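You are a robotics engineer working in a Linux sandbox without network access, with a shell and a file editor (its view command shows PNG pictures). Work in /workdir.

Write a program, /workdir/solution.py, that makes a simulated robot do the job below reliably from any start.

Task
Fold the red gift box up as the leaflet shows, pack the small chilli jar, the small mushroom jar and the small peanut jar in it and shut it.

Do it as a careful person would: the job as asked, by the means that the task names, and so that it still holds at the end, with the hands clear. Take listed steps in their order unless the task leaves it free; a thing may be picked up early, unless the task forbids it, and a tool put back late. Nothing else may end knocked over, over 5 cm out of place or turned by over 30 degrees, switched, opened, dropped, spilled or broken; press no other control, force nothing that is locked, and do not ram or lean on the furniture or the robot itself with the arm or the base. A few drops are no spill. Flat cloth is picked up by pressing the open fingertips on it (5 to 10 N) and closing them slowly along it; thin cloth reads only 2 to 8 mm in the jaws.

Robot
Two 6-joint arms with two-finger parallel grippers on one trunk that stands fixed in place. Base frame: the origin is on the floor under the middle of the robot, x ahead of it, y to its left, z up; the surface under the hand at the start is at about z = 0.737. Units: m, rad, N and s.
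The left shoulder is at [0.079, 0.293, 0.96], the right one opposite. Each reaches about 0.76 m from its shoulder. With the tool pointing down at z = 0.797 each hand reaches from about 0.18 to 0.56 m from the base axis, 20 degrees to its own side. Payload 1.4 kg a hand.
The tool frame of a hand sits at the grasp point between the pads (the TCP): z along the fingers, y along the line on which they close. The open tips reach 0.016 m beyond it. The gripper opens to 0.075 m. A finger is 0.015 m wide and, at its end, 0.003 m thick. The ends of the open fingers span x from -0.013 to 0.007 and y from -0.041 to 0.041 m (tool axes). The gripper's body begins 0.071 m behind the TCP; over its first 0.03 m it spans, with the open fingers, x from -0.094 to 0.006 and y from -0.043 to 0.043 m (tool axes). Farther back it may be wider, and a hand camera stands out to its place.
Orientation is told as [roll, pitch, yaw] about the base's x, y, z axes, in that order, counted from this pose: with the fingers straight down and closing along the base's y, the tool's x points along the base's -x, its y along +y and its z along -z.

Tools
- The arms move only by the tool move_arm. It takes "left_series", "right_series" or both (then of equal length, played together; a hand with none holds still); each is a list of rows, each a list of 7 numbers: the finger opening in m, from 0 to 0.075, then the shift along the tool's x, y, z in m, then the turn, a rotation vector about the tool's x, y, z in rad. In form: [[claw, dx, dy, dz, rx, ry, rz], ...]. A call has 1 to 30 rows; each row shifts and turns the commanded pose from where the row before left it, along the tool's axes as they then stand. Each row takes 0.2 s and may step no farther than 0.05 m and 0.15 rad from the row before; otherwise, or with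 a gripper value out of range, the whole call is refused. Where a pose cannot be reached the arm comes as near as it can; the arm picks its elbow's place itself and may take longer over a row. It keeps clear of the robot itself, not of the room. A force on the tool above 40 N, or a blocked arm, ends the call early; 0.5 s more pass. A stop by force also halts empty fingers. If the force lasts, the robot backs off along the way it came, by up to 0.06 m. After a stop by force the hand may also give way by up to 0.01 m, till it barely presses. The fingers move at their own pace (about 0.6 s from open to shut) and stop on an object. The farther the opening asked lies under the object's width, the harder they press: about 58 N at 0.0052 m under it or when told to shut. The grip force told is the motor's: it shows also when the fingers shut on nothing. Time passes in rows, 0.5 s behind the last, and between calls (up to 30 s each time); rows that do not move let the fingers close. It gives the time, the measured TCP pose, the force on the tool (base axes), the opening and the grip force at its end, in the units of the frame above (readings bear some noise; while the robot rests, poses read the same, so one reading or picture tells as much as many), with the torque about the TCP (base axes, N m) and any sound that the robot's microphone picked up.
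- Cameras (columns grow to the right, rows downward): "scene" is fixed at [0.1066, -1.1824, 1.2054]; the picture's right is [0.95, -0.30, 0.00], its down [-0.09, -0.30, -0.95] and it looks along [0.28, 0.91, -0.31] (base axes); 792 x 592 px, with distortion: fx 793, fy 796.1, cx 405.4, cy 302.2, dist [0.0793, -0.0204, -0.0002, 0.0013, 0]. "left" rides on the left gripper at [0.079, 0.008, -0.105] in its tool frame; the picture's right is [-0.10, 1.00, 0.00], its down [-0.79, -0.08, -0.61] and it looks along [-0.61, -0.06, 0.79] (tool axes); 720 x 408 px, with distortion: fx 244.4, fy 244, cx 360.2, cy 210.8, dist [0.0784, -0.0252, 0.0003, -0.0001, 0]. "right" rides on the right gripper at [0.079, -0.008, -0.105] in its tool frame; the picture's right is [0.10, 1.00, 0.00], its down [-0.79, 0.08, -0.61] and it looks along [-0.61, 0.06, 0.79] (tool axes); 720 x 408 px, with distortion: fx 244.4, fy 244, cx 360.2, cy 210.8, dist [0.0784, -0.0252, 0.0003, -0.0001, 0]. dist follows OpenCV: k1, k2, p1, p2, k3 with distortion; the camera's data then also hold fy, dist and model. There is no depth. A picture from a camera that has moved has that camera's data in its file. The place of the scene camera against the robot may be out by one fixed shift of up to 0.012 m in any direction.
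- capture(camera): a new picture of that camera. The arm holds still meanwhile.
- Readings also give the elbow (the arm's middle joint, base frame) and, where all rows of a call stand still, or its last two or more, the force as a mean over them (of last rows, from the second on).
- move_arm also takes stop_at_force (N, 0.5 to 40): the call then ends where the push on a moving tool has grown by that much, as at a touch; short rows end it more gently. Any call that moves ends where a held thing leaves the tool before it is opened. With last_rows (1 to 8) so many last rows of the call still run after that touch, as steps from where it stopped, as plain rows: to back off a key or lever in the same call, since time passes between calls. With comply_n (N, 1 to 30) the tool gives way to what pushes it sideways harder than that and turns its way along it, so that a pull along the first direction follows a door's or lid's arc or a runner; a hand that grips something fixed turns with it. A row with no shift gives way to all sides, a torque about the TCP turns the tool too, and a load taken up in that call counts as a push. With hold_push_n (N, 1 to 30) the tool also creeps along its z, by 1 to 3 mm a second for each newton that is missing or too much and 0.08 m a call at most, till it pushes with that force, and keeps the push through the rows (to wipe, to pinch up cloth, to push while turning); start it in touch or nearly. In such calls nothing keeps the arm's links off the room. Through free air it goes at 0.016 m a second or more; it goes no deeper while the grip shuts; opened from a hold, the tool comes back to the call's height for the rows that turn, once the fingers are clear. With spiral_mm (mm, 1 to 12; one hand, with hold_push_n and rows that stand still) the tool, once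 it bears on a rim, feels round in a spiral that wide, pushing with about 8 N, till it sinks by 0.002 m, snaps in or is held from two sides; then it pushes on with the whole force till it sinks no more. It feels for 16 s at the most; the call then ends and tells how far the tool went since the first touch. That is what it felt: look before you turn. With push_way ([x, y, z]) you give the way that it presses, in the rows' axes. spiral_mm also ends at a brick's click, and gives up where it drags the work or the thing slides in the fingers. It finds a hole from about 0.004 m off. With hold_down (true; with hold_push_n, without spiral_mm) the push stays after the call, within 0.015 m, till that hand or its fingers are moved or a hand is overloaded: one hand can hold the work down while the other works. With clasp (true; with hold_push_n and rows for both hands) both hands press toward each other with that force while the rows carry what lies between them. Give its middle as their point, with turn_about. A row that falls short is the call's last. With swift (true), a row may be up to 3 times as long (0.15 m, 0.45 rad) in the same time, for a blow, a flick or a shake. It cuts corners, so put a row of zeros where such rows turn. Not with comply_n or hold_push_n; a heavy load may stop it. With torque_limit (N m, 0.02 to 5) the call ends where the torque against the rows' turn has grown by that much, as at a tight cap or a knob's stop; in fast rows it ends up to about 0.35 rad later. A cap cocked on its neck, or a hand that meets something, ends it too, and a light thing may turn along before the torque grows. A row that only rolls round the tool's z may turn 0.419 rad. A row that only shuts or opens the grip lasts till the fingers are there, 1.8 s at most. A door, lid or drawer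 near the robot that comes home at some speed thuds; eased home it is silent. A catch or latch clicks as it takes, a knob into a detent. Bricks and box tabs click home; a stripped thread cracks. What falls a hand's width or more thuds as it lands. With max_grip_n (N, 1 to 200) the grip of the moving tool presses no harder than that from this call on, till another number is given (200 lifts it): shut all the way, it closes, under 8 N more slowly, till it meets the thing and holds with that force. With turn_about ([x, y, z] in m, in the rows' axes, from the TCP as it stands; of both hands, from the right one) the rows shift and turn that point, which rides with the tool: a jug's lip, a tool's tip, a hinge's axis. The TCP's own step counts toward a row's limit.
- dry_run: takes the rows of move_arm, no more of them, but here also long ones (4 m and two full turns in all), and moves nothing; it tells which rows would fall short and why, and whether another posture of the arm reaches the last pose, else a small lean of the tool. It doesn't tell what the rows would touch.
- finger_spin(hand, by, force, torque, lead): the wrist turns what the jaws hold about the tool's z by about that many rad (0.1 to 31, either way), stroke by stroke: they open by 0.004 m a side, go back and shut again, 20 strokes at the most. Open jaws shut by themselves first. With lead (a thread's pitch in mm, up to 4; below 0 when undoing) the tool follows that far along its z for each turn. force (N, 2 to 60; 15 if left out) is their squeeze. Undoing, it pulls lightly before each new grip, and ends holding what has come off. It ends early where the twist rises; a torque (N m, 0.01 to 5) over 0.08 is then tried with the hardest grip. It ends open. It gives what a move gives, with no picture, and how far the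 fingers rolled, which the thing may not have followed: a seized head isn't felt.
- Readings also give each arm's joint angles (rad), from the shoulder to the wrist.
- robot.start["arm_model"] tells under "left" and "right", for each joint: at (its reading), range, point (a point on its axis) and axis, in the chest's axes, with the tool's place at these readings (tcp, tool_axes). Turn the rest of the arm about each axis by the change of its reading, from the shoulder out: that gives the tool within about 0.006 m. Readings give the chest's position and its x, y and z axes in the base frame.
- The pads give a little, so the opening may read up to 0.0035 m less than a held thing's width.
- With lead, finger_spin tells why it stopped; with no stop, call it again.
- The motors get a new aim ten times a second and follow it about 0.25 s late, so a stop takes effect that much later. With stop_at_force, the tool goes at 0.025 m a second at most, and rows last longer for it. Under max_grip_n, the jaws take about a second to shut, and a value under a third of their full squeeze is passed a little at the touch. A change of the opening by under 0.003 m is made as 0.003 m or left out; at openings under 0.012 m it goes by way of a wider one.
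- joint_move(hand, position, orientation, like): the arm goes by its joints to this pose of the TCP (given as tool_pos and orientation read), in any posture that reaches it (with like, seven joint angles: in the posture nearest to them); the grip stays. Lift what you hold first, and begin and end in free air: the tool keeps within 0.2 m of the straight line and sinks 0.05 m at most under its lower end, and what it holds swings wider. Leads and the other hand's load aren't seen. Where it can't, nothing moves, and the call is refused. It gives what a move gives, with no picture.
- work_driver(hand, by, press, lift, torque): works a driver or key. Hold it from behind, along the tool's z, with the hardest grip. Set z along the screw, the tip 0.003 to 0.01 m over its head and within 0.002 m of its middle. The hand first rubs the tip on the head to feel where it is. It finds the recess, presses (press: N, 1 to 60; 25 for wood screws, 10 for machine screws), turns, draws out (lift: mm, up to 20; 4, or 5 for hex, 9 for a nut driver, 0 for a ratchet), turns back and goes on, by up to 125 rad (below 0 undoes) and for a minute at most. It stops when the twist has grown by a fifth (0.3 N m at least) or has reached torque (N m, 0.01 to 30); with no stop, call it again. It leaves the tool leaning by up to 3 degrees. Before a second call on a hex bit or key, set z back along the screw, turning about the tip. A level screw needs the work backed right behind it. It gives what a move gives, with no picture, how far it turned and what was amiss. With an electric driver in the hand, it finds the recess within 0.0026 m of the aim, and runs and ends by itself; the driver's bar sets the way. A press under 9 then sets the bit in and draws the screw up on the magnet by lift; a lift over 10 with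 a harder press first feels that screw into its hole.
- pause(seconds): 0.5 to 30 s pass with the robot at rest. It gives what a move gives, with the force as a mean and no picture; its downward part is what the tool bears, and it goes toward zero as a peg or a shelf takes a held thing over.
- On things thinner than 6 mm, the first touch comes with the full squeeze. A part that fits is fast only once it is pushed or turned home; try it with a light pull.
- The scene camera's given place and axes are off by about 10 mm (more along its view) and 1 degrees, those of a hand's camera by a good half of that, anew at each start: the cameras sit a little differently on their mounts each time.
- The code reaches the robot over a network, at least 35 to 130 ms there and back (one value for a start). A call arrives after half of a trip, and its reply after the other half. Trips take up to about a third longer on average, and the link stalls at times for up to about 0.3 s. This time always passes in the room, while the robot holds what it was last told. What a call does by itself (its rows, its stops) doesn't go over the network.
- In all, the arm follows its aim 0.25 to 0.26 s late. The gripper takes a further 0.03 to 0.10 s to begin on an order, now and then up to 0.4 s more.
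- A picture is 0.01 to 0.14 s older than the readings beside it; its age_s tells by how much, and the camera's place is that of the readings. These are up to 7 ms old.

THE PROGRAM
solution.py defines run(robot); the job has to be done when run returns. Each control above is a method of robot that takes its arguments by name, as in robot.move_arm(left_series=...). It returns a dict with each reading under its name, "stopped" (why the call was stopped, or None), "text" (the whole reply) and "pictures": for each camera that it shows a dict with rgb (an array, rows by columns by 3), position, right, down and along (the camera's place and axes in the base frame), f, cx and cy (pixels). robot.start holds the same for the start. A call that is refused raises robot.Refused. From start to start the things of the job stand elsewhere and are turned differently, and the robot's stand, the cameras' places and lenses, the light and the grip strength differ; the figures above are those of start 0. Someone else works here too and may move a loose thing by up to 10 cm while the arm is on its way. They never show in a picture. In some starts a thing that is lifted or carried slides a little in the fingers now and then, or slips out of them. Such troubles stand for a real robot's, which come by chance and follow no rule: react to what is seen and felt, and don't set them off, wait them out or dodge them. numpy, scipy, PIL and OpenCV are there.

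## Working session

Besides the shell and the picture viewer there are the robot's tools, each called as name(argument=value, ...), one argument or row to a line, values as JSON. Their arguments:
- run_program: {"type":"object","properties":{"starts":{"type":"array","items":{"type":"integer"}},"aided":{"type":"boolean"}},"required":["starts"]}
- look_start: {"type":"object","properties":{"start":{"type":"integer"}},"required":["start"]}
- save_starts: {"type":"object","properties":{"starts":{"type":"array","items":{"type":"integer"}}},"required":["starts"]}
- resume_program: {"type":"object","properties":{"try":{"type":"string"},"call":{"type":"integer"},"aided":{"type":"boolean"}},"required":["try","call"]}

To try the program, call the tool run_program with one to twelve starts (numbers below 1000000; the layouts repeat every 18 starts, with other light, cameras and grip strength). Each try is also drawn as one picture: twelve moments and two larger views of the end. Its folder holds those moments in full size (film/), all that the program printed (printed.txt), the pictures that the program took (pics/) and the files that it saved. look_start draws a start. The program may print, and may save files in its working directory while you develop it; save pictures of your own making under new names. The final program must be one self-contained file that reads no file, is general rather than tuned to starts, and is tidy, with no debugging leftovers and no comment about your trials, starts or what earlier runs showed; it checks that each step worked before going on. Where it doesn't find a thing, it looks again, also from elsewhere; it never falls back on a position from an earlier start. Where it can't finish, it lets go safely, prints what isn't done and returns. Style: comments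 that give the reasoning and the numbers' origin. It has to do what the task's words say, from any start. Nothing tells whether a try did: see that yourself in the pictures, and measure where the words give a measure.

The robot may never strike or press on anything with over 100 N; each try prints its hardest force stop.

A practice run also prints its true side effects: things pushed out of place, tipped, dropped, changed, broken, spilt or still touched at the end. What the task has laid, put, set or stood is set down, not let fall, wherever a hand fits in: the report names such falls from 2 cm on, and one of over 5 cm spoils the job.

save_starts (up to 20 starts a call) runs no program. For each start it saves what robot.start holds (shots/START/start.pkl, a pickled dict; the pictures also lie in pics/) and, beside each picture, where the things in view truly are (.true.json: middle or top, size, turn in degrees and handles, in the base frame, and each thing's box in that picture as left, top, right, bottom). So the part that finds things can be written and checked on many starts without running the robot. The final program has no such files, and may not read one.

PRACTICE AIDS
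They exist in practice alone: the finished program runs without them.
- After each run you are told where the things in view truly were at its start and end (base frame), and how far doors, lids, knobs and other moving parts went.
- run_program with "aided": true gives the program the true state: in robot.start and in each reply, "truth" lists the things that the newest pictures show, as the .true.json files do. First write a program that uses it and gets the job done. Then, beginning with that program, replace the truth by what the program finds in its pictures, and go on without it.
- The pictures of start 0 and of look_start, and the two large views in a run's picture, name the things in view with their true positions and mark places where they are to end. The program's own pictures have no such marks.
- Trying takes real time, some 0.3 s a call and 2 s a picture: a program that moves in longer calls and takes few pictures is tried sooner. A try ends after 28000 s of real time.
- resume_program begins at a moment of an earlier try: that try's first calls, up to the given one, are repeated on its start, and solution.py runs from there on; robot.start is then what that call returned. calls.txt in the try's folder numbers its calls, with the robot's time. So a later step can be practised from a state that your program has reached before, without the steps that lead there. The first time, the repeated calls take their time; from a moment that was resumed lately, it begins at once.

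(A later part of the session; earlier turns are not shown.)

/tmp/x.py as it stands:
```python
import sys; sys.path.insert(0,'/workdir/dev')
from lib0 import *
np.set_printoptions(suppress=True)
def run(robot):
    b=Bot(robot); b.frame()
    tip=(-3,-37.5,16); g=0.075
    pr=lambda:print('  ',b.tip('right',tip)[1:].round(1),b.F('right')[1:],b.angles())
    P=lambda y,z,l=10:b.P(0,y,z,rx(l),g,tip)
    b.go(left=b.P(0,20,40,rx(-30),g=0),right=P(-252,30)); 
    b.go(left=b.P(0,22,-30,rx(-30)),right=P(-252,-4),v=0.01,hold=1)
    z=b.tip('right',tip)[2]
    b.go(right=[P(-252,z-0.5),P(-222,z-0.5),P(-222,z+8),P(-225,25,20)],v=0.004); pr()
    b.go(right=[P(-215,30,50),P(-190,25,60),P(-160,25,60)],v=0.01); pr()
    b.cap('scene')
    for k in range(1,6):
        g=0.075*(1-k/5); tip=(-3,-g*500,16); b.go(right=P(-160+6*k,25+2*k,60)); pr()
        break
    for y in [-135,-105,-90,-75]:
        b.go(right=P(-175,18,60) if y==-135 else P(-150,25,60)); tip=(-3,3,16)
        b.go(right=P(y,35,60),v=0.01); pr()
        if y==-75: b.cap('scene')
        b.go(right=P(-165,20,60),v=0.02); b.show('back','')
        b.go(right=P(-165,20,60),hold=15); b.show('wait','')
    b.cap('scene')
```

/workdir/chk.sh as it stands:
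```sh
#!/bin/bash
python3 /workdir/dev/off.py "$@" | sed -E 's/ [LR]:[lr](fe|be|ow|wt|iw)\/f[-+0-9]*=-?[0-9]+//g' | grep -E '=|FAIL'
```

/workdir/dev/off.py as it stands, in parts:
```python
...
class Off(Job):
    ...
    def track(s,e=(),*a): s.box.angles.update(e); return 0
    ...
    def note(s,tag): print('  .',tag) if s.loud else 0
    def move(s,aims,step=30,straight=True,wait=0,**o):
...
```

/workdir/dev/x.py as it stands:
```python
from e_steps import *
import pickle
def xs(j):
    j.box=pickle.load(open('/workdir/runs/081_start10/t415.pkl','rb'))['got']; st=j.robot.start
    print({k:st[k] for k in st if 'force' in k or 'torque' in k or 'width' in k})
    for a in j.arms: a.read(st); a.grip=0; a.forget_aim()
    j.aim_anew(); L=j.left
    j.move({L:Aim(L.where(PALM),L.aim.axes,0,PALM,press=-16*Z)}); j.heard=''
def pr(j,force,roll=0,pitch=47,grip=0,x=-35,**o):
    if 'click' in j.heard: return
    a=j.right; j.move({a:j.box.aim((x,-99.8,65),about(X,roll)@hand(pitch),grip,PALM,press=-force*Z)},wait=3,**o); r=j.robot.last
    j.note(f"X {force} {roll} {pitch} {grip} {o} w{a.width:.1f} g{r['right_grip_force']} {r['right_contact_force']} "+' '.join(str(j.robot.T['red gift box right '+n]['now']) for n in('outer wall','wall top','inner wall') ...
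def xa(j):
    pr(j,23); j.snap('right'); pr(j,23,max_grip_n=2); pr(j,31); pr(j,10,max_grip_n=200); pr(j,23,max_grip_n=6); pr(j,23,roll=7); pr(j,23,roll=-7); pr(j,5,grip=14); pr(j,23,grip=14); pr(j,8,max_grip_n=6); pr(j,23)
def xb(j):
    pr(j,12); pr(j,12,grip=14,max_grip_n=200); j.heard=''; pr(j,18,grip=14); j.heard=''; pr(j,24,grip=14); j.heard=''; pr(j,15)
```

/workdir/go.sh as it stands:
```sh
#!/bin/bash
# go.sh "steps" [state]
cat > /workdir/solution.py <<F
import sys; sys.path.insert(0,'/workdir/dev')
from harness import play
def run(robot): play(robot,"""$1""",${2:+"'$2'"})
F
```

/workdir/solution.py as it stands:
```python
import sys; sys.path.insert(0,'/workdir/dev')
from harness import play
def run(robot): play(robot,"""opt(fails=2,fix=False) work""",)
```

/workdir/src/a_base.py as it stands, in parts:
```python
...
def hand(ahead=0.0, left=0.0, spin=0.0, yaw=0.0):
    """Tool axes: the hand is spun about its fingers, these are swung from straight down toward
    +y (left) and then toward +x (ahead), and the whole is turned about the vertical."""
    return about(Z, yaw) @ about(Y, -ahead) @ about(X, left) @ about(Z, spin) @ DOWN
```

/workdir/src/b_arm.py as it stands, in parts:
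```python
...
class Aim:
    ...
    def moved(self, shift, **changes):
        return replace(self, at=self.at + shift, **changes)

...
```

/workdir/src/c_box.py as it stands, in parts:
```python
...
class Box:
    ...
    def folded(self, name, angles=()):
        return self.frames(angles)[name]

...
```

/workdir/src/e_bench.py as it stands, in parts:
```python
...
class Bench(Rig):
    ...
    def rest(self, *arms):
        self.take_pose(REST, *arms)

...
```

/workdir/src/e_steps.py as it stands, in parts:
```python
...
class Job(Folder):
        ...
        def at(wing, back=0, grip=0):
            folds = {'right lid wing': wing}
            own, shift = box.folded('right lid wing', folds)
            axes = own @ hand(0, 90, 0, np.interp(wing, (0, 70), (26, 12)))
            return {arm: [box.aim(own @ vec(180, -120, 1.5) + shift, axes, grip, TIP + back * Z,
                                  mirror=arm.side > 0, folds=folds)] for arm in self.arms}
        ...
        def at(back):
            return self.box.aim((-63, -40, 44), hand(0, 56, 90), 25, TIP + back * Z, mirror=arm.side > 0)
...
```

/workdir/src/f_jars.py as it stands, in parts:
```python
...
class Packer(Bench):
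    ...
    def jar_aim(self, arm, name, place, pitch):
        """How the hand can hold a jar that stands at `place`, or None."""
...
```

```bash
cd /workdir; python3 dev/t_cov.py "[((280,-300,150),hand(-30))]" > /tmp/a; python3 dev/t_cov.py "[((270,-470,190),hand(0,yaw=-80))]" > /tmp/b;  python3 dev/t_cov.py "[((260,-260,190),hand(0,yaw=60))]" > /tmp/c; python3 dev/t_cov.py "OVERVIEWS+[((280,-300,150),hand(-30)),((270,-470,190),hand(0,yaw=-80)),REST]" > /tmp/d; paste /tmp/a /tmp/b /tmp/c /tmp/d; ./chk.sh "take_pose(OVERVIEWS[0]) take_pose(OVERVIEWS[1]) take_pose(((280,-300,150),hand(-30))) take_pose(((270,-470,190),hand(0,yaw=-80))) rest" X=385 fw=90 bw=90 fe=90 be=90 ow=90 wt=90 iw=90
```

```text
[True]	[True]	[True]	[True, True, True, True, True]
 840 ......................	 840 ................1111..	 840 ....11111.............	 840 ...2222222211...1111..
 800 ......................	 800 ................1111..	 800 ....11111.............	 800 .11123322221...12112..
 760 ......................	 760 ...............1111...	 760 .....11111............	 760 111122322221..12221111
 720 ......................	 720 ..............11111...	 720 .....11111............	 720 222122322221..22223211
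 680 ......................	 680 ..............1111....	 680 ......11111...........	 680 2222123222211122232221
 640 ......................	 640 .............11111....	 640 ......11111...........	 640 2222222222211322332221
 600 ......................	 600 ............11111.....	 600 ......111111..........	 600 2222223222212323322221
 560 ......................	 560 ............11111.....	 560 .......11111..........	 560 222222322221332332221.
 520 ......................	 520 ...........11111......	 520 1......111111.........	 520 33222232222332332221..
 480 ..........1.....11....	 480 ...........11111.....1	 480 111.....11111.........	 480 2332222222433333331..1
 440 ..........1.....11....	 440 ............111....111	 440 1111....11111.........	 440 2233222223422221221111
 400 11......111....111....	 400 ............111...1111	 400 111111..1111..........	 400 3322222233322222221111
 360 111.....111...111.....	 360 ............1111111111	 360 111111111111..........	 360 3332222233322233311111
 320 .1111...111..1111.....	 320 ............1111111111	 320 11111111111...........	 320 1333322233312333311111
 280 .11111...11111111.....	 280 .............111111111	 280 11111111111...........	 280 1233332111111222211111
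 240 .1111111111111111.....	 240 .............11111....	 240 .....11111............	 240 .11111111111122221....
 200 ..111111111111111.....	 200 .............1111.....	 200 .......111............	 200 ..111111111112222.....
 160 ..11111111111.........	 160 ..............1111....	 160 .....1111.............	 160 ..11111111111.1111....
 120 ..11..................	 120 ..............111111..	 120 ...111111.............	 120 ..11..........111111..
```

```bash
cd /workdir; cat > /tmp/e.py <<'E'
import sys; sys.path.insert(0,'dev'); from ed import sub
sub('f_jars','''        poses = OVERVIEWS + [((330, -420, 190), hand(10, yaw=-30)), ((420, -260, 190), hand(35, 25))]
''','''        poses = OVERVIEWS + MORE_VIEWS
''')
sub('f_jars','''LOW_PARTS = [''','''MORE_VIEWS = [((280, -300, 150), hand(-30)), ((270, -470, 190), hand(yaw=-80)), REST,
              ((330, -420, 190), hand(10, yaw=-30)), ((420, -260, 190), hand(35, 25))]
LOW_PARTS = [''')
sub('g_tray','''        return self.box.aim(own @ vec(100, -130, 1.5) + shift, hand(wall - 40), grip, TIP + back * Z,
                            folds=folds)''','''        return self.box.aim(own @ vec(100, -130, 1.5) + shift, hand(np.interp(wall, (35, 87), (10, 47))),
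                            grip, TIP + back * Z, folds=folds)''')
sub('e_steps',"angles['back wall'] < 45 and","angles['back wall'] < 41 and")
sub('g_tray',"{'back wall': 54, 'lid': 2}","{'back wall': 49, 'lid': 2}")
E
python3 /tmp/e.py; for b in 28 36 46; do python3 dev/off.py "draw_back" X=399 fw=62 bw=$b fe=89 be=89 far=4; done
cat > /tmp/s.py <<'E'
import sys; sys.path[:0]=['/workdir/dev','/workdir/src']
from off import *
j=Off(385,{}); j.jars={}
for x in range(840,119,-60):
    print('%4d'%x,' '.join(''.join(c if j.jar_aim(j.right,'a',vec(x,y,740),p) else '.' for p,c in((0,'0'),(15,'1'),(30,'3'),(50,'5'),(58,'6'))) for y in range(-60,-761,-100)))
E
python3 /tmp/s.py
```

```text
draw_back:227 {'bw': 28} LEAF/flap=-11
draw_back:231 {'bw': 58} LEAF/flap=9
 840 ..... ..... ..... ..... ..... ..... ..... .....
 780 ..... ..... ..... ..... ..... ..... ..... .....
 720 ....6 ...56 ...56 ...56 ...56 ....6 ..... .....
 660 ...56 ..356 ..356 ..356 ...56 ...56 ....6 .....
 600 ..356 ..356 .1356 .1356 ..356 ..356 ...56 ....6
 540 .1356 01356 01356 01356 01356 .1356 ..356 ...56
 480 01356 01356 01356 01356 01356 01356 .1356 ...56
 420 01356 01356 01356 01356 01356 01356 01356 ..356
 360 01356 01356 01356 01356 01356 01356 01356 .1356
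 300 01356 01356 01356 01356 01356 01356 01356 .1356
 240 01356 0135. 013.. 013.. 01356 01356 01356 01356
 180 .1356 .13.. .1... .1... .135. .1356 .1356 .1356
 120 ....6 ..... ..... ..... ..... ....6 ...56 ...56
```

run_program(
  starts=[19,35,28,29,34,27],
  aided=true,
)

```text
start 19: the program ran to its end; ended at 525 s after 419 calls; force stops 0; side effects: giftbox right back ear is still touched; picture: runs/087_start19/film.png
truly, at the start (base frame, m): red gift box middle [0.379, 0.052, 0.749], turned -111.0 degrees; small chilli jar middle [0.373, 0.349, 0.767], turned 21.0 degrees; red gift box inside top [0.383, 0.051, 0.751], turned -111.0 degrees; small mushroom jar middle [0.726, 0.118, 0.767], turned -60.0 degrees; small peanut jar middle [0.432, -0.334, 0.767], turned 82.0 degrees; red gift box front wall middle [0.292, 0.087, 0.749], turned to 0.0 degrees (shut 90.0, open 0.0); red gift box left front ear middle [0.34, 0.205, 0.749], turned to -0.0 degrees (shut 90.0, open 0.0); red gift box right wall top middle [0.316, -0.108, 0.749], turned to 0.0 degrees (shut 90.0, open 0.0); red gift box right inner wall middle [0.303, -0.14, 0.749], turned to 0.0 degrees (shut 90.0, open 0.0); red gift box right outer wall middle [0.329, -0.074, 0.749], turned to 0.0 degrees (shut 90.0, open 0.0); red gift box left outer wall middle [0.429, 0.179, 0.749], turned to 0.0 degrees (shut 90.0, open 0.0); red gift box left wall top middle [0.442, 0.212, 0.749], turned to 0.0 degrees (shut 90.0, open 0.0); red gift box right front ear middle [0.246, -0.032, 0.749], turned to -0.0 degrees (shut 90.0, open 0.0); red gift box right back ear middle [0.419, -0.1, 0.749], turned to 0.0 degrees (shut 90.0, open 0.0); red gift box left inner wall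 middle [0.455, 0.245, 0.749], turned to 0.0 degrees (shut 90.0, open 0.0); red gift box back wall middle [0.467, 0.018, 0.749], turned to -0.0 degrees (shut 90.0, open 0.0)
truly, at the end (base frame, m): red gift box middle [0.367, 0.003, 0.751], turned -93.0 degrees; small chilli jar middle [0.382, 0.4, 0.767], turned 29.0 degrees; red gift box inside top [0.371, 0.003, 0.753], turned -93.0 degrees; small mushroom jar middle [0.608, 0.183, 0.767], turned -56.0 degrees; small peanut jar middle [0.376, -0.408, 0.767], turned 68.0 degrees; red gift box right back ear middle [0.401, -0.1, 0.785], turned to 89.9 degrees (shut 90.0, open 0.0); red gift box right outer wall middle [0.359, -0.133, 0.75], turned to 1.1 degrees (shut 90.0, open 0.0); red gift box right front ear middle [0.31, -0.096, 0.79], turned to 87.1 degrees (shut 90.0, open 0.0); red gift box right lid wing middle [0.439, -0.12, 0.874], turned to 1.2 degrees (shut 90.0, open 0.0); red gift box right wall top middle [0.357, -0.169, 0.75], turned to -0.1 degrees (shut 90.0, open 0.0); red gift box back wall middle [0.434, -0.002, 0.784], turned to 79.7 degrees (shut 90.0, open 0.0); red gift box right inner wall middle [0.356, -0.204, 0.75], turned to 0.1 degrees (shut 90.0, open 0.0); red gift box lid middle [0.446, -0.004, 0.875], turned to 4.9 degrees (shut 90.0, open 0.0); red gift box front wall middle [0.291, 0.007, 0.78], turned to 62.1 degrees (shut 90.0, open 0.0); red gift box left lid wing middle [0.452, 0.112, 0.878], turned to 0.0 degrees (shut 90.0, open 0.0); red gift box tuck flap middle [0.454, -0.006, 0.963], turned to -0.0 degrees (shut 90.0, open 0.0)
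truly, parts that move: red gift box front wall turns from 90 (shut) to 0 (open) degrees: 0 at the start, 0 to 137.3 on the way, 62.1 at the end; red gift box left front ear turns from 90 (shut) to 0 (open) degrees: -0 at the start, -3.8 to 171.9 on the way, 88.3 at the end; red gift box right wall top turns from 90 (shut) to 0 (open) degrees: 0 at the start, -0.2 to 3.2 on the way, -0.1 at the end; red gift box right inner wall turns from 90 (shut) to 0 (open) degrees: 0 at the start, 0 to 2 on the way, 0.1 at the end; red gift box right outer wall turns from 90 (shut) to 0 (open) degrees: 0 at the start, -4 to 2.9 on the way, 1.1 at the end; red gift box left outer wall turns from 90 (shut) to 0 (open) degrees: 0 at the start, -0.1 to 1.6 on the way, 0 at the end; red gift box left wall top turns from 90 (shut) to 0 (open) degrees: 0 at the start, -0.3 to 0.5 on the way, -0.1 at the end; red gift box right front ear turns from 90 (shut) to 0 (open) degrees: -0 at the start, -3.3 to 171.6 on the way, 87.1 at the end
Could not fold the right wall: the back wall does not stand upright. Trying again.
324 fail the back wall does not stand upright right_side:376 draw_back:239 Le(-2,-2,-1)F(0,2,2) Re(24,5,24)F(-2,2,-9) bw=76
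Could not fold the right wall: the back wall does not stand upright. Trying again.
365 fail the back wall does not stand upright right_side:376 draw_back:239 Le(-1,-1,-0)F(0,1,1) Re(21,5,19)F(-3,2,-8) bw=80 rbe=90
Could not fold the right wall: the back wall does not stand upright. Trying again.
418 fail the back wall does not stand upright right_side:376 draw_back:239 Le(1,-0,-3)F(-0,1,1) Re(20,5,20)F(-1,3,-10) bw=80 rbe=90
stopped before fails 419 853

start 35: the program ran to its end; ended at 509 s after 416 calls; force stops 0; side effects: giftbox right back ear is still touched; picture: runs/087_start35/film.png
truly, at the start (base frame, m): red gift box middle [0.252, -0.152, 0.746], turned -94.0 degrees; small chilli jar middle [0.243, 0.198, 0.764], turned 48.0 degrees; red gift box inside top [0.256, -0.153, 0.748], turned -94.0 degrees; small mushroom jar middle [0.437, 0.044, 0.764], turned 142.0 degrees; small peanut jar middle [0.316, -0.466, 0.764], turned -3.0 degrees; red gift box left wall top middle [0.264, 0.019, 0.746], turned to 0.0 degrees (shut 90.0, open 0.0); red gift box left inner wall middle [0.267, 0.054, 0.746], turned to 0.0 degrees (shut 90.0, open 0.0); red gift box right back ear middle [0.335, -0.286, 0.746], turned to 0.0 degrees (shut 90.0, open 0.0); red gift box left outer wall middle [0.262, -0.017, 0.746], turned to 0.0 degrees (shut 90.0, open 0.0); red gift box right outer wall middle [0.242, -0.288, 0.746], turned to 0.0 degrees (shut 90.0, open 0.0); red gift box right wall top middle [0.239, -0.324, 0.746], turned to 0.0 degrees (shut 90.0, open 0.0); red gift box left back ear middle [0.354, -0.032, 0.746], turned to 0.0 degrees (shut 90.0, open 0.0); red gift box right inner wall middle [0.237, -0.359, 0.746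], turned to 0.0 degrees (shut 90.0, open 0.0); red gift box right lid wing middle [0.43, -0.282, 0.746], turned to 0.0 degrees (shut 90.0, open 0.0); red gift box left front ear middle [0.169, -0.018, 0.746], turned to -0.0 degrees (shut 90.0, open 0.0); red gift box back wall middle [0.346, -0.159, 0.746], turned to -0.0 degrees (shut 90.0, open 0.0)
truly, at the end (base frame, m): red gift box middle [0.364, -0.002, 0.749], turned -92.0 degrees; small chilli jar middle [0.382, 0.399, 0.764], turned 153.0 degrees; red gift box inside top [0.368, -0.002, 0.75], turned -92.0 degrees; small mushroom jar middle [0.604, 0.18, 0.764], turned 163.0 degrees; small peanut jar middle [0.316, -0.466, 0.764], turned -3.0 degrees; red gift box right back ear middle [0.401, -0.103, 0.782], turned to 90.8 degrees (shut 90.0, open 0.0); red gift box right outer wall middle [0.36, -0.138, 0.746], turned to 1.5 degrees (shut 90.0, open 0.0); red gift box right front ear middle [0.309, -0.102, 0.787], turned to 88.0 degrees (shut 90.0, open 0.0); red gift box right lid wing middle [0.438, -0.123, 0.87], turned to 1.2 degrees (shut 90.0, open 0.0); red gift box right wall top middle [0.359, -0.173, 0.746], turned to -0.1 degrees (shut 90.0, open 0.0); red gift box back wall middle [0.431, -0.005, 0.781], turned to 79.7 degrees (shut 90.0, open 0.0); red gift box right inner wall middle [0.358, -0.209, 0.746], turned to 0.1 degrees (shut 90.0, open 0.0); red gift box lid middle [0.442, -0.007, 0.872], turned to 5.6 degrees (shut 90.0, open 0.0); red gift box front wall middle [0.287, 0.0, 0.777], turned to 61.2 degrees (shut 90.0, open 0.0); red gift box left lid wing middle [0.446, 0.109, 0.876], turned to 0.0 degrees (shut 90.0, open 0.0); red gift box tuck flap middle [0.449, -0.01,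 0.961], turned to -0.0 degrees (shut 90.0, open 0.0)
truly, parts that move: red gift box left wall top turns from 90 (shut) to 0 (open) degrees: 0 at the start, -0.3 to 0.8 on the way, -0.1 at the end; red gift box left inner wall turns from 90 (shut) to 0 (open) degrees: 0 at the start, 0 to 1 on the way, 0.1 at the end; red gift box right back ear turns from 90 (shut) to 0 (open) degrees: 0 at the start, 0 to 172 on the way, 90.8 at the end; red gift box left outer wall turns from 90 (shut) to 0 (open) degrees: 0 at the start, -1.4 to 1.5 on the way, 0 at the end; red gift box right outer wall turns from 90 (shut) to 0 (open) degrees: 0 at the start, -3.5 to 2.5 on the way, 1.5 at the end; red gift box right wall top turns from 90 (shut) to 0 (open) degrees: 0 at the start, -0.3 to 3.1 on the way, -0.1 at the end; red gift box left back ear turns from 90 (shut) to 0 (open) degrees: 0 at the start, 0 to 172 on the way, 87.8 at the end; red gift box right inner wall turns from 90 (shut) to 0 (open) degrees: 0 at the start, 0 to 2.1 on the way, 0.1 at the end
Could not fold the right wall: the back wall does not stand upright. Trying again.
322 fail the back wall does not stand upright right_side:376 draw_back:239 Le(-2,-1,-0)F(0,1,1) Re(24,4,23)F(-2,3,-9) bw=76 rbe=91 row=2 box(-1,4,0,0,2)
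Could not fold the right wall: the back wall does not stand upright. Trying again.
363 fail the back wall does not stand upright right_side:376 draw_back:239 Le(-1,-1,-0)F(0,0,0) Re(19,5,19)F(0,3,-11) bw=80 rbe=92
Could not fold the right wall: the back wall does not stand upright. Trying again.
415 fail the back wall does not stand upright right_side:376 draw_back:239 Le(-0,0,-3)F(0,0,1) Re(20,4,19)F(-1,2,-9) bw=80 rbe=91
stopped before fails 416 833

start 28: the program ran to its end; ended at 539 s after 411 calls; force stops 0; side effects: giftbox right back ear is still touched; picture: runs/087_start28/film.png
truly, at the start (base frame, m): red gift box middle [0.465, 0.117, 0.746], turned -120.0 degrees; small chilli jar middle [0.67, 0.375, 0.764], turned -90.0 degrees; red gift box inside top [0.469, 0.115, 0.747], turned -120.0 degrees; small mushroom jar middle [0.54, 0.442, 0.764], turned -132.0 degrees; small peanut jar middle [0.468, -0.259, 0.764], turned -10.0 degrees; red gift box right inner wall middle [0.36, -0.061, 0.746], turned to 0.0 degrees (shut 90.0, open 0.0); red gift box right wall top middle [0.378, -0.031, 0.746], turned to 0.0 degrees (shut 90.0, open 0.0); red gift box right front ear middle [0.321, 0.055, 0.746], turned to -0.0 degrees (shut 90.0, open 0.0); red gift box right outer wall middle [0.397, 0.0, 0.746], turned to 0.0 degrees (shut 90.0, open 0.0); red gift box right back ear middle [0.481, -0.039, 0.746], turned to 0.0 degrees (shut 90.0, open 0.0); red gift box front wall middle [0.385, 0.165, 0.746], turned to 0.0 degrees (shut 90.0, open 0.0); red gift box right lid wing middle [0.568, -0.078, 0.746], turned to 0.0 degrees (shut 90.0, open 0.0); red gift box back wall middle [0.547, 0.07, 0.746], turned to -0.0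 degrees (shut 90.0, open 0.0); red gift box left front ear middle [0.45, 0.274, 0.746], turned to -0.0 degrees (shut 90.0, open 0.0); red gift box lid middle [0.626, 0.023, 0.746], turned to -0.0 degrees (shut 90.0, open 0.0)
truly, at the end (base frame, m): red gift box middle [0.388, 0.001, 0.746], turned -94.0 degrees; small chilli jar middle [0.67, 0.375, 0.764], turned -90.0 degrees; red gift box inside top [0.392, 0.0, 0.748], turned -94.0 degrees; small mushroom jar middle [0.54, 0.442, 0.764], turned -132.0 degrees; small peanut jar middle [0.551, -0.343, 0.764], turned -21.0 degrees; red gift box right back ear middle [0.421, -0.103, 0.782], turned to 88.3 degrees (shut 90.0, open 0.0); red gift box right outer wall middle [0.378, -0.135, 0.746], turned to 0.3 degrees (shut 90.0, open 0.0); red gift box right front ear middle [0.329, -0.097, 0.786], turned to 88.1 degrees (shut 90.0, open 0.0); red gift box right wall top middle [0.376, -0.171, 0.746], turned to -0.1 degrees (shut 90.0, open 0.0); red gift box right lid wing middle [0.461, -0.121, 0.87], turned to 1.2 degrees (shut 90.0, open 0.0); red gift box back wall middle [0.455, -0.004, 0.779], turned to 79.7 degrees (shut 90.0, open 0.0); red gift box right inner wall middle [0.373, -0.206, 0.746], turned to 0.1 degrees (shut 90.0, open 0.0); red gift box lid middle [0.469, -0.005, 0.87], turned to 1.9 degrees (shut 90.0, open 0.0); red gift box front wall middle [0.311, 0.006, 0.775], turned to 61.9 degrees (shut 90.0, open 0.0); red gift box left lid wing middle [0.477, 0.11, 0.871], turned to 0.0 degrees (shut 90.0, open 0.0); red gift box tuck flap middle [0.482, -0.007, 0.957], turned to -0.0 degrees (shut 90.0, open 0.0)
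truly, parts that move: red gift box right inner wall turns from 90 (shut) to 0 (open) degrees: 0 at the start, 0 to 2.3 on the way, 0.1 at the end; red gift box right wall top turns from 90 (shut) to 0 (open) degrees: 0 at the start, -0.1 to 4.7 on the way, -0.1 at the end; red gift box right front ear turns from 90 (shut) to 0 (open) degrees: -0 at the start, -2.4 to 171.9 on the way, 88.1 at the end; red gift box right outer wall turns from 90 (shut) to 0 (open) degrees: 0 at the start, -5.3 to 2.9 on the way, 0.3 at the end; red gift box right back ear turns from 90 (shut) to 0 (open) degrees: 0 at the start, 0 to 172 on the way, 88.3 at the end; red gift box front wall turns from 90 (shut) to 0 (open) degrees: 0 at the start, 0 to 137.1 on the way, 61.9 at the end; red gift box right lid wing turns from 90 (shut) to 0 (open) degrees: 0 at the start, -2.8 to 14.7 on the way, 1.2 at the end; red gift box back wall turns from 90 (shut) to 0 (open) degrees: -0 at the start, -0 to 79.7 on the way, 79.7 at the end
Could not fold the right wall: the back wall does not stand upright. Trying again.
319 fail the back wall does not stand upright right_side:376 draw_back:239 Le(-0,-1,-2)F(-0,1,1) Re(19,6,19)F(-2,1,-10) bw=76
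Could not fold the right wall: the back wall does not stand upright. Trying again.
360 fail the back wall does not stand upright right_side:376 draw_back:239 Le(0,-0,-1)F(-0,0,1) Re(16,6,16)F(-2,1,-9) bw=79 box(-4,2,-1,-1,0)
Could not fold the right wall: the back wall does not stand upright. Trying again.
410 fail the back wall does not stand upright right_side:376 draw_back:239 Le(0,0,-0)F(0,0,0) Re(15,6,15)F(-2,1,-7) bw=80 box(-1,1,-1,-0,0)
stopped before fails 411 878

start 29: the program ran to its end; ended at 504 s after 382 calls; force stops 0; side effects: giftbox right back ear is still touched; picture: runs/087_start29/film.png
truly, at the start (base frame, m): red gift box middle [0.441, -0.157, 0.735], turned -113.0 degrees; small chilli jar middle [0.446, 0.192, 0.753], turned 92.0 degrees; red gift box inside top [0.444, -0.159, 0.736], turned -113.0 degrees; small mushroom jar middle [0.659, 0.085, 0.753], turned 166.0 degrees; small peanut jar middle [0.325, -0.524, 0.753], turned -92.0 degrees; red gift box right front ear middle [0.306, -0.239, 0.735], turned to -0.0 degrees (shut 90.0, open 0.0); red gift box right outer wall middle [0.388, -0.283, 0.735], turned to 0.0 degrees (shut 90.0, open 0.0); red gift box right wall top middle [0.374, -0.316, 0.735], turned to 0.0 degrees (shut 90.0, open 0.0); red gift box front wall middle [0.354, -0.121, 0.735], turned to 0.0 degrees (shut 90.0, open 0.0); red gift box right inner wall middle [0.361, -0.348, 0.735], turned to 0.0 degrees (shut 90.0, open 0.0); red gift box left front ear middle [0.404, -0.004, 0.735], turned to -0.0 degrees (shut 90.0, open 0.0); red gift box right back ear middle [0.477, -0.311, 0.735], turned to 0.0 degrees (shut 90.0, open 0.0); red gift box back wall middle [0.528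, -0.194, 0.735], turned to -0.0 degrees (shut 90.0, open 0.0); red gift box left outer wall middle [0.493, -0.032, 0.735], turned to 0.0 degrees (shut 90.0, open 0.0); red gift box left wall top middle [0.507, 0.001, 0.735], turned to 0.0 degrees (shut 90.0, open 0.0); red gift box left inner wall middle [0.521, 0.034, 0.735], turned to 0.0 degrees (shut 90.0, open 0.0)
truly, at the end (base frame, m): red gift box middle [0.377, 0.008, 0.737], turned -94.0 degrees; small chilli jar middle [0.62, 0.189, 0.753], turned 108.0 degrees; red gift box inside top [0.381, 0.008, 0.738], turned -94.0 degrees; small mushroom jar middle [0.617, 0.274, 0.753], turned -176.0 degrees; small peanut jar middle [0.325, -0.524, 0.753], turned -92.0 degrees; red gift box right back ear middle [0.409, -0.096, 0.77], turned to 89.7 degrees (shut 90.0, open 0.0); red gift box right outer wall middle [0.366, -0.128, 0.735], turned to 1.1 degrees (shut 90.0, open 0.0); red gift box right front ear middle [0.317, -0.089, 0.775], turned to 87.7 degrees (shut 90.0, open 0.0); red gift box right lid wing middle [0.447, -0.116, 0.859], turned to 2.3 degrees (shut 90.0, open 0.0); red gift box right wall top middle [0.364, -0.163, 0.735], turned to 0.2 degrees (shut 90.0, open 0.0); red gift box back wall middle [0.444, 0.002, 0.769], turned to 80.6 degrees (shut 90.0, open 0.0); red gift box right inner wall middle [0.361, -0.199, 0.736], turned to 1.1 degrees (shut 90.0, open 0.0); red gift box lid middle [0.457, -0.001, 0.86], turned to 2.0 degrees (shut 90.0, open 0.0); red gift box front wall middle [0.3, 0.013, 0.765], turned to 61.5 degrees (shut 90.0, open 0.0); red gift box left lid wing middle [0.466, 0.115, 0.863], turned to 0.0 degrees (shut 90.0, open 0.0); red gift box tuck flap middle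 [0.468, -0.003, 0.948], turned to -0.0 degrees (shut 90.0, open 0.0)
truly, parts that move: red gift box right front ear turns from 90 (shut) to 0 (open) degrees: -0 at the start, -3.2 to 171.9 on the way, 87.7 at the end; red gift box right outer wall turns from 90 (shut) to 0 (open) degrees: 0 at the start, -5.7 to 3 on the way, 1.1 at the end; red gift box right wall top turns from 90 (shut) to 0 (open) degrees: 0 at the start, -0.2 to 4.7 on the way, 0.2 at the end; red gift box front wall turns from 90 (shut) to 0 (open) degrees: 0 at the start, 0 to 137.3 on the way, 61.5 at the end; red gift box right inner wall turns from 90 (shut) to 0 (open) degrees: 0 at the start, 0 to 2 on the way, 1.1 at the end; red gift box left front ear turns from 90 (shut) to 0 (open) degrees: -0 at the start, -4 to 171.9 on the way, 88.6 at the end; red gift box right back ear turns from 90 (shut) to 0 (open) degrees: 0 at the start, 0 to 172 on the way, 89.7 at the end; red gift box back wall turns from 90 (shut) to 0 (open) degrees: -0 at the start, -0.2 to 80.6 on the way, 80.6 at the end
Could not move the jars aside: the chilli jar is no longer where it was. Trying again.
18 fail the chilli jar is no longer where it was clear_table:129 park:120 pick:68 Le(2,1,2)F(1,-0,-2) Re(-2,-5,2)F(-0,0,2)
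Could not fold the right wall: the back wall does not stand upright. Trying again.
344 fail the back wall does not stand upright right_side:376 draw_back:239 Le(-2,-2,-1)F(0,1,1) Re(21,5,18)F(-3,1,-6) bw=77 box(1,2,0,0,1)
Could not fold the right wall: the back wall does not stand upright. Trying again.
381 fail the back wall does not stand upright right_side:376 draw_back:239 Le(-1,-0,-1)F(0,0,0) Re(19,5,18)F(-2,2,-7) bw=81 box(1,1,0,0,1)
stopped before fails 382 836

start 34: the program ran to its end; ended at 517 s after 422 calls; force stops 0; side effects: giftbox right back ear is still touched; picture: runs/087_start34/film.png
truly, at the start (base frame, m): red gift box middle [0.346, -0.148, 0.75], turned -106.0 degrees; small chilli jar middle [0.412, 0.138, 0.768], turned 13.0 degrees; red gift box inside top [0.349, -0.15, 0.751], turned -106.0 degrees; small mushroom jar middle [0.499, 0.147, 0.768], turned 128.0 degrees; small peanut jar middle [0.488, -0.423, 0.768], turned 46.0 degrees; red gift box right outer wall middle [0.308, -0.279, 0.75], turned to 0.0 degrees (shut 90.0, open 0.0); red gift box right wall top middle [0.298, -0.314, 0.75], turned to 0.0 degrees (shut 90.0, open 0.0); red gift box right back ear middle [0.399, -0.297, 0.75], turned to 0.0 degrees (shut 90.0, open 0.0); red gift box right front ear middle [0.221, -0.245, 0.75], turned to -0.0 degrees (shut 90.0, open 0.0); red gift box back wall middle [0.436, -0.175, 0.75], turned to -0.0 degrees (shut 90.0, open 0.0); red gift box front wall middle [0.255, -0.122, 0.75], turned to 0.0 degrees (shut 90.0, open 0.0); red gift box right inner wall middle [0.288, -0.348, 0.75], turned to 0.0 degrees (shut 90.0, open 0.0); red gift box right lid wing middle [0.493, -0.312, 0.75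], turned to 0.0 degrees (shut 90.0, open 0.0); red gift box lid middle [0.525, -0.2, 0.75], turned to -0.0 degrees (shut 90.0, open 0.0); red gift box left outer wall middle [0.383, -0.018, 0.75], turned to 0.0 degrees (shut 90.0, open 0.0); red gift box left back ear middle [0.47, -0.052, 0.75], turned to 0.0 degrees (shut 90.0, open 0.0)
truly, at the end (base frame, m): red gift box middle [0.379, 0.004, 0.752], turned -91.0 degrees; small chilli jar middle [0.62, 0.187, 0.768], turned 26.0 degrees; red gift box inside top [0.383, 0.004, 0.754], turned -91.0 degrees; small peanut jar middle [0.488, -0.423, 0.768], turned 46.0 degrees; red gift box right back ear middle [0.417, -0.097, 0.786], turned to 90.2 degrees (shut 90.0, open 0.0); red gift box right outer wall middle [0.377, -0.132, 0.75], turned to 1.3 degrees (shut 90.0, open 0.0); red gift box right front ear middle [0.325, -0.097, 0.79], turned to 87.6 degrees (shut 90.0, open 0.0); red gift box right lid wing middle [0.454, -0.117, 0.874], turned to 2.3 degrees (shut 90.0, open 0.0); red gift box right wall top middle [0.376, -0.168, 0.75], turned to -0.1 degrees (shut 90.0, open 0.0); red gift box back wall middle [0.447, 0.002, 0.784], turned to 79.9 degrees (shut 90.0, open 0.0); red gift box right inner wall middle [0.375, -0.203, 0.75], turned to 0.1 degrees (shut 90.0, open 0.0); red gift box lid middle [0.457, -0.001, 0.876], turned to 5.4 degrees (shut 90.0, open 0.0); red gift box front wall middle [0.303, 0.005, 0.781], turned to 61.6 degrees (shut 90.0, open 0.0); red gift box left lid wing middle [0.46, 0.116, 0.879], turned to 0.0 degrees (shut 90.0, open 0.0); red gift box left inner wall middle [0.384, 0.211, 0.757], turned to 0.1 degrees (shut 90.0, open 0.0); red gift box tuck flap middle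 [0.464, -0.003, 0.964], turned to -0.0 degrees (shut 90.0, open 0.0)
truly, parts that move: red gift box right outer wall turns from 90 (shut) to 0 (open) degrees: 0 at the start, -3.5 to 3.3 on the way, 1.3 at the end; red gift box right wall top turns from 90 (shut) to 0 (open) degrees: 0 at the start, -0.3 to 2.7 on the way, -0.1 at the end; red gift box right back ear turns from 90 (shut) to 0 (open) degrees: 0 at the start, 0 to 172 on the way, 90.2 at the end; red gift box right front ear turns from 90 (shut) to 0 (open) degrees: -0 at the start, -2.8 to 171.9 on the way, 87.6 at the end; red gift box back wall turns from 90 (shut) to 0 (open) degrees: -0 at the start, -0.2 to 80.1 on the way, 79.9 at the end; red gift box front wall turns from 90 (shut) to 0 (open) degrees: 0 at the start, 0 to 137 on the way, 61.6 at the end; red gift box right inner wall turns from 90 (shut) to 0 (open) degrees: 0 at the start, 0 to 2.2 on the way, 0.1 at the end; red gift box right lid wing turns from 90 (shut) to 0 (open) degrees: 0 at the start, -2.2 to 14.7 on the way, 2.3 at the end
Could not fold the right wall: the back wall does not stand upright. Trying again.
325 fail the back wall does not stand upright right_side:376 draw_back:239 Le(-1,-3,-3)F(0,2,3) Re(20,6,21)F(-2,2,-8) bw=76
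Could not fold the right wall: the back wall does not stand upright. Trying again.
366 fail the back wall does not stand upright right_side:376 draw_back:239 Le(-1,-1,-1)F(0,1,1) Re(18,5,17)F(-2,2,-7) bw=80 rbe=91 row=2 box(0,2,0,-0,2)
Could not fold the right wall: the back wall does not stand upright. Trying again.
421 fail the back wall does not stand upright right_side:376 draw_back:239 Le(-0,-0,-1)F(0,0,1) Re(17,5,18)F(-3,2,-8) bw=80 box(-4,3,0,0,1)
stopped before fails 422 872

start 27: the program ran to its end; ended at 523 s after 417 calls; force stops 0; side effects: giftbox right back ear is still touched; picture: runs/087_start27/film.png
truly, at the start (base frame, m): red gift box middle [0.366, -0.178, 0.741], turned -110.0 degrees; small chilli jar middle [0.498, 0.197, 0.759], turned -8.0 degrees; red gift box inside top [0.37, -0.179, 0.743], turned -110.0 degrees; small mushroom jar middle [0.588, 0.056, 0.759], turned 87.0 degrees; small peanut jar middle [0.452, -0.625, 0.759], turned -142.0 degrees; red gift box right outer wall middle [0.321, -0.306, 0.741], turned to 0.0 degrees (shut 90.0, open 0.0); red gift box right front ear middle [0.236, -0.267, 0.741], turned to -0.0 degrees (shut 90.0, open 0.0); red gift box right wall top middle [0.309, -0.34, 0.741], turned to 0.0 degrees (shut 90.0, open 0.0); red gift box front wall middle [0.278, -0.146, 0.741], turned to 0.0 degrees (shut 90.0, open 0.0); red gift box right inner wall middle [0.297, -0.373, 0.741], turned to 0.0 degrees (shut 90.0, open 0.0); red gift box right back ear middle [0.411, -0.329, 0.741], turned to 0.0 degrees (shut 90.0, open 0.0); red gift box back wall middle [0.455, -0.209, 0.741], turned to -0.0 degrees (shut 90.0, open 0.0); red gift box right lid wing middle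 [0.504, -0.35, 0.741], turned to 0.0 degrees (shut 90.0, open 0.0); red gift box left front ear middle [0.322, -0.027, 0.741], turned to -0.0 degrees (shut 90.0, open 0.0); red gift box left outer wall middle [0.412, -0.049, 0.741], turned to 0.0 degrees (shut 90.0, open 0.0); red gift box lid middle [0.542, -0.24, 0.741], turned to -0.0 degrees (shut 90.0, open 0.0)
truly, at the end (base frame, m): red gift box middle [0.376, 0.001, 0.742], turned -92.0 degrees; small chilli jar middle [0.615, 0.187, 0.759], turned -6.0 degrees; red gift box inside top [0.38, 0.001, 0.744], turned -92.0 degrees; small peanut jar middle [0.452, -0.625, 0.759], turned -142.0 degrees; red gift box right back ear middle [0.412, -0.1, 0.776], turned to 89.5 degrees (shut 90.0, open 0.0); red gift box right outer wall middle [0.371, -0.134, 0.741], turned to 0.6 degrees (shut 90.0, open 0.0); red gift box right front ear middle [0.32, -0.098, 0.782], turned to 87.8 degrees (shut 90.0, open 0.0); red gift box right lid wing middle [0.451, -0.118, 0.865], turned to 2.2 degrees (shut 90.0, open 0.0); red gift box right wall top middle [0.37, -0.17, 0.741], turned to -0.1 degrees (shut 90.0, open 0.0); red gift box back wall middle [0.443, -0.001, 0.774], turned to 80.5 degrees (shut 90.0, open 0.0); red gift box right inner wall middle [0.369, -0.206, 0.741], turned to 0.1 degrees (shut 90.0, open 0.0); red gift box lid middle [0.456, -0.002, 0.866], turned to 2.0 degrees (shut 90.0, open 0.0); red gift box front wall middle [0.299, 0.004, 0.77], turned to 61.7 degrees (shut 90.0, open 0.0); red gift box left lid wing middle [0.46, 0.114, 0.867], turned to 0.0 degrees (shut 90.0, open 0.0); red gift box tuck flap middle [0.467, -0.003, 0.954], turned to -0.0 degrees (shut 90.0, open 0.0); red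 gift box left back ear middle [0.418, 0.1, 0.778], turned to 88.4 degrees (shut 90.0, open 0.0)
truly, parts that move: red gift box right outer wall turns from 90 (shut) to 0 (open) degrees: 0 at the start, -5.2 to 3.2 on the way, 0.6 at the end; red gift box right front ear turns from 90 (shut) to 0 (open) degrees: -0 at the start, -2.5 to 171.7 on the way, 87.8 at the end; red gift box right wall top turns from 90 (shut) to 0 (open) degrees: 0 at the start, -0.2 to 4.6 on the way, -0.1 at the end; red gift box front wall turns from 90 (shut) to 0 (open) degrees: 0 at the start, 0 to 136.7 on the way, 61.7 at the end; red gift box right inner wall turns from 90 (shut) to 0 (open) degrees: 0 at the start, 0 to 2.6 on the way, 0.1 at the end; red gift box right back ear turns from 90 (shut) to 0 (open) degrees: 0 at the start, 0 to 172 on the way, 89.5 at the end; red gift box back wall turns from 90 (shut) to 0 (open) degrees: -0 at the start, -0.2 to 81 on the way, 80.5 at the end; red gift box right lid wing turns from 90 (shut) to 0 (open) degrees: 0 at the start, -2.7 to 15 on the way, 2.2 at the end
Could not fold the right wall: the back wall does not stand upright. Trying again.
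321 fail the back wall does not stand upright right_side:376 draw_back:239 Le(-1,-1,1)F(0,0,-0) Re(19,6,19)F(-1,2,-10) bw=76
Could not fold the right wall: the back wall does not stand upright. Trying again.
362 fail the back wall does not stand upright right_side:376 draw_back:239 Le(1,-1,0)F(-0,0,-0) Re(17,5,16)F(-2,1,-8) bw=81 rbe=90
Could not fold the right wall: the back wall does not stand upright. Trying again.
416 fail the back wall does not stand upright right_side:376 draw_back:239 Le(1,-0,-3)F(-0,1,2) Re(16,5,16)F(-3,1,-8) bw=80 box(-1,0,0,-0,1)
stopped before fails 417 867
```

```bash
cd /workdir
cat > /tmp/e.py <<'E'
import sys; sys.path.insert(0,'dev'); from ed import sub
sub('g_tray','''hand(np.interp(wall, (35, 87), (10, 47))),
                            grip, TIP + back * Z, folds=folds)''','''hand(wall - 38 + back / 3), grip,
                            TIP + back * Z, folds=folds)''')
sub('g_tray','''        self.move({arm: at(32, 32, back=60, grip=30)})
        self.rest()
        self.track({'back wall': 32, 'right back ear': 26})''','''        self.move({arm: at(32, 32, back=60, grip=30)})

        # The ear is pressed flat again, or it would jam on the side wall when its wall leans in.
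        def on_ear(ear, load=0.0):
            own, shift = box.folded('right back ear', {'back wall': 30, 'right back ear': ear})
            return box.aim(own @ vec(85, -143, 6) + shift, hand(15, 20), load=-load * own[:, 2])
        self.move({arm: [on_ear(50).moved(30 * Z), on_ear(45)]})
        self.move({arm: on_ear(-5, 1.5)}, 10, wait=1)
        self.note('flat')
        self.move({arm: on_ear(50).moved(30 * Z)})
        self.rest()
        self.track({'back wall': 30, 'right back ear': 8})''')
sub('g_tray','''        for wall in (65, 90, 110):  # beyond that the bent ear jams on the side wall
''','''        for wall in (65, 100, 126):
''')
sub('g_tray','''[at(95, load=1), at(75, load=0.5), at(55)]}, 20)
        self.move({arm: at(55, 0, 40)}, wait=2)
        self.move({arm: at(55, 65, 40)})''','''[at(105, load=1), at(85, load=0.5), at(62)]}, 20)
        self.move({arm: at(62, 0, 40)}, wait=2)
        self.move({arm: at(62, 65, 40)})''')
sub('g_tray',"{'back wall': 49, 'lid': 2}","{'back wall': 60, 'lid': 2}")
sub('e_steps',"angles['back wall'] < 22,","angles['back wall'] < 20,")
E
python3 /tmp/e.py; for b in 34 46; do python3 dev/off.py "draw_back draw_front" X=399 fw=62 bw=$b fe=89 be=89 far=4; done; echo; python3 dev/off.py "raise_back" X=300 far=4;  python3 dev/off.py "flip_back" X=316 bw=24 rbe=8 far=4; grep "==" runs/087_start27/log.txt | cut -c1-60 | head -5
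```

```text
draw_back:236 {'bw': 34} LEAF/flap=9
draw_front:262 {'fw': 62, 'lfe': 90} L:lfe/rail=-2
draw_front:263 {'fw': 62, 'lfe': 90} L:lfe/rail=-1
draw_front:265 {'fw': 80, 'lfe': 90} L:lfe/rail=-2
draw_front:265 {'fw': 97, 'lfe': 90} L:lfe/rail=-1
draw_front:271 {'fw': 97, 'lfe': 90} L:fw/rail=2 L:lfe/rail=-2
draw_front:262 {'fw': 62, 'lfe': 90} L:lfe/rail=-2
draw_front:263 {'fw': 62, 'lfe': 90} L:lfe/rail=-1
draw_front:265 {'fw': 80, 'lfe': 90} L:lfe/rail=-2
draw_front:265 {'fw': 97, 'lfe': 90} L:lfe/rail=-1
draw_front:271 {'fw': 97, 'lfe': 90} L:fw/rail=2 L:lfe/rail=-2

lift_by_ear:74  L:bw/f+-1=0
lift_by_ear:74  L:bw/f+3=-1
pry:49 {'rbe': 0} R:rbe/f-2=-2
raise_back:99 {'bw': 34, 'rbe': 34} R:rbe/f25=-6
raise_back:109  R:rbe/f29=-7
raise_back:111  R:rbe/f24=-6
flip_back:136  L:liw/f--1=-0
flip_back:136  L:liw/f-2=-2
flip_back:138 {'bw': 24, 'l': 0, 'rlw': 22} R:LEAF/j5=5
flip_back:139 {'bw': 24, 'l': 0, 'rlw': 20} R:LEAF/j5=-6
flip_back:139 {'bw': 24, 'l': 0, 'rlw': 15} R:LEAF/j5=-12
flip_back:142 {'bw': 65, 'l': 7, 'rlw': 7} R:LEAF/j5=1
15 == move the jars aside t=27/11
29 == move the jars aside t=54/39
44 == lay the blank straight t=73/56
97 == raise the back wall t=166/109
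136 == crease the back wall t=265/167 bw=33 rbe=27 box(0,-1,
```

```bash
cd /workdir; sed -i "s/{'back wall': 30, 'right back ear': ear}/{'back wall': 32, 'right back ear': ear}/" src/g_tray.py; ./go.sh "opt(fails=1,fix=False) work" 087_start27/s97.pkl
```

```text
(no output)
```

resume_program(
  try="087_start27",
  call=97,
  aided=true,
)

```text
start 27: the program ran to its end; ended at 185 s after 51 calls; force stops 0; side effects: none; picture: runs/088_start27/film.png
truly, at the start (base frame, m): red gift box middle [0.366, -0.178, 0.741], turned -110.0 degrees; small chilli jar middle [0.498, 0.197, 0.759], turned -8.0 degrees; red gift box inside top [0.37, -0.179, 0.743], turned -110.0 degrees; small mushroom jar middle [0.588, 0.056, 0.759], turned 87.0 degrees; small peanut jar middle [0.452, -0.625, 0.759], turned -142.0 degrees; red gift box right outer wall middle [0.321, -0.306, 0.741], turned to 0.0 degrees (shut 90.0, open 0.0); red gift box right front ear middle [0.236, -0.267, 0.741], turned to -0.0 degrees (shut 90.0, open 0.0); red gift box right wall top middle [0.309, -0.34, 0.741], turned to 0.0 degrees (shut 90.0, open 0.0); red gift box front wall middle [0.278, -0.146, 0.741], turned to 0.0 degrees (shut 90.0, open 0.0); red gift box right inner wall middle [0.297, -0.373, 0.741], turned to 0.0 degrees (shut 90.0, open 0.0); red gift box right back ear middle [0.411, -0.329, 0.741], turned to 0.0 degrees (shut 90.0, open 0.0); red gift box back wall middle [0.455, -0.209, 0.741], turned to -0.0 degrees (shut 90.0, open 0.0); red gift box right lid wing middle [0.504, -0.35, 0.741], turned to 0.0 degrees (shut 90.0, open 0.0); red gift box left front ear middle [0.322, -0.027, 0.741], turned to -0.0 degrees (shut 90.0,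 open 0.0); red gift box left outer wall middle [0.412, -0.049, 0.741], turned to 0.0 degrees (shut 90.0, open 0.0); red gift box lid middle [0.542, -0.24, 0.741], turned to -0.0 degrees (shut 90.0, open 0.0)
truly, at the end (base frame, m): red gift box middle [0.33, -0.004, 0.776], turned -91.0 degrees; small chilli jar middle [0.615, 0.187, 0.759], turned -6.0 degrees; red gift box inside top [0.334, -0.004, 0.775], turned -91.0 degrees; small mushroom jar middle [0.613, 0.275, 0.759], turned 109.0 degrees; small peanut jar middle [0.452, -0.625, 0.759], turned -142.0 degrees; red gift box right inner wall middle [0.326, -0.211, 0.776], turned to 0.0 degrees (shut 90.0, open 0.0); red gift box left inner wall middle [0.333, 0.203, 0.776], turned to 0.0 degrees (shut 90.0, open 0.0); red gift box right front ear middle [0.251, -0.13, 0.828], turned to 0.1 degrees (shut 90.0, open 0.0); red gift box left front ear middle [0.255, 0.125, 0.828], turned to 0.1 degrees (shut 90.0, open 0.0); red gift box right wall top middle [0.327, -0.176, 0.776], turned to 0.1 degrees (shut 90.0, open 0.0); red gift box left wall top middle [0.333, 0.168, 0.776], turned to 0.2 degrees (shut 90.0, open 0.0); red gift box right outer wall middle [0.327, -0.14, 0.776], turned to 0.2 degrees (shut 90.0, open 0.0); red gift box left outer wall middle [0.332, 0.132, 0.776], turned to 0.2 degrees (shut 90.0, open 0.0); red gift box right back ear middle [0.41, -0.131, 0.751], turned to 20.4 degrees (shut 90.0, open 0.0); red gift box left back ear middle [0.414, 0.122, 0.741], turned to 0.0 degrees (shut 90.0, open 0.0); red gift box front wall middle [0.252, -0.003, 0.828], turned to 1.0 degrees (shut 90.0, open 0.0)
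truly, parts that move: red gift box right outer wall turns from 90 (shut) to 0 (open) degrees: 0 at the start, 0 to 0.2 on the way, 0.2 at the end; red gift box right front ear turns from 90 (shut) to 0 (open) degrees: -0 at the start, -0 to 0.1 on the way, 0.1 at the end; red gift box right wall top turns from 90 (shut) to 0 (open) degrees: 0 at the start, 0 to 0.1 on the way, 0.1 at the end; red gift box front wall turns from 90 (shut) to 0 (open) degrees: 0 at the start, 0 to 2.6 on the way, 1 at the end; red gift box right inner wall turns from 90 (shut) to 0 (open) degrees: 0 at the start, 0 to 0 on the way, 0 at the end; red gift box right back ear turns from 90 (shut) to 0 (open) degrees: 0 at the start, 0 to 61.2 on the way, 20.4 at the end; red gift box back wall turns from 90 (shut) to 0 (open) degrees: -0 at the start, -0 to 75.7 on the way, 33.4 at the end; red gift box right lid wing turns from 90 (shut) to 0 (open) degrees: 0 at the start, 0 to 0 on the way, -0 at the end
Could not raise the back wall: the box does not look as it should. Trying again.
139 fail the box does not look as it should raise_back:113 track:62 track:70 Le(0,0,-1)F(-0,-0,0) Re(-1,-1,-1)F(0,-0,0) bw=33 rbe=20 box(15,-3,0,0,34)
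147 fail the box does not look as it should raise_back:113 track:62 track:70 Le(1,0,-2)F(-0,0,0) Re(-1,0,-1)F(0,-0,1)
stopped before fails 148 121
```

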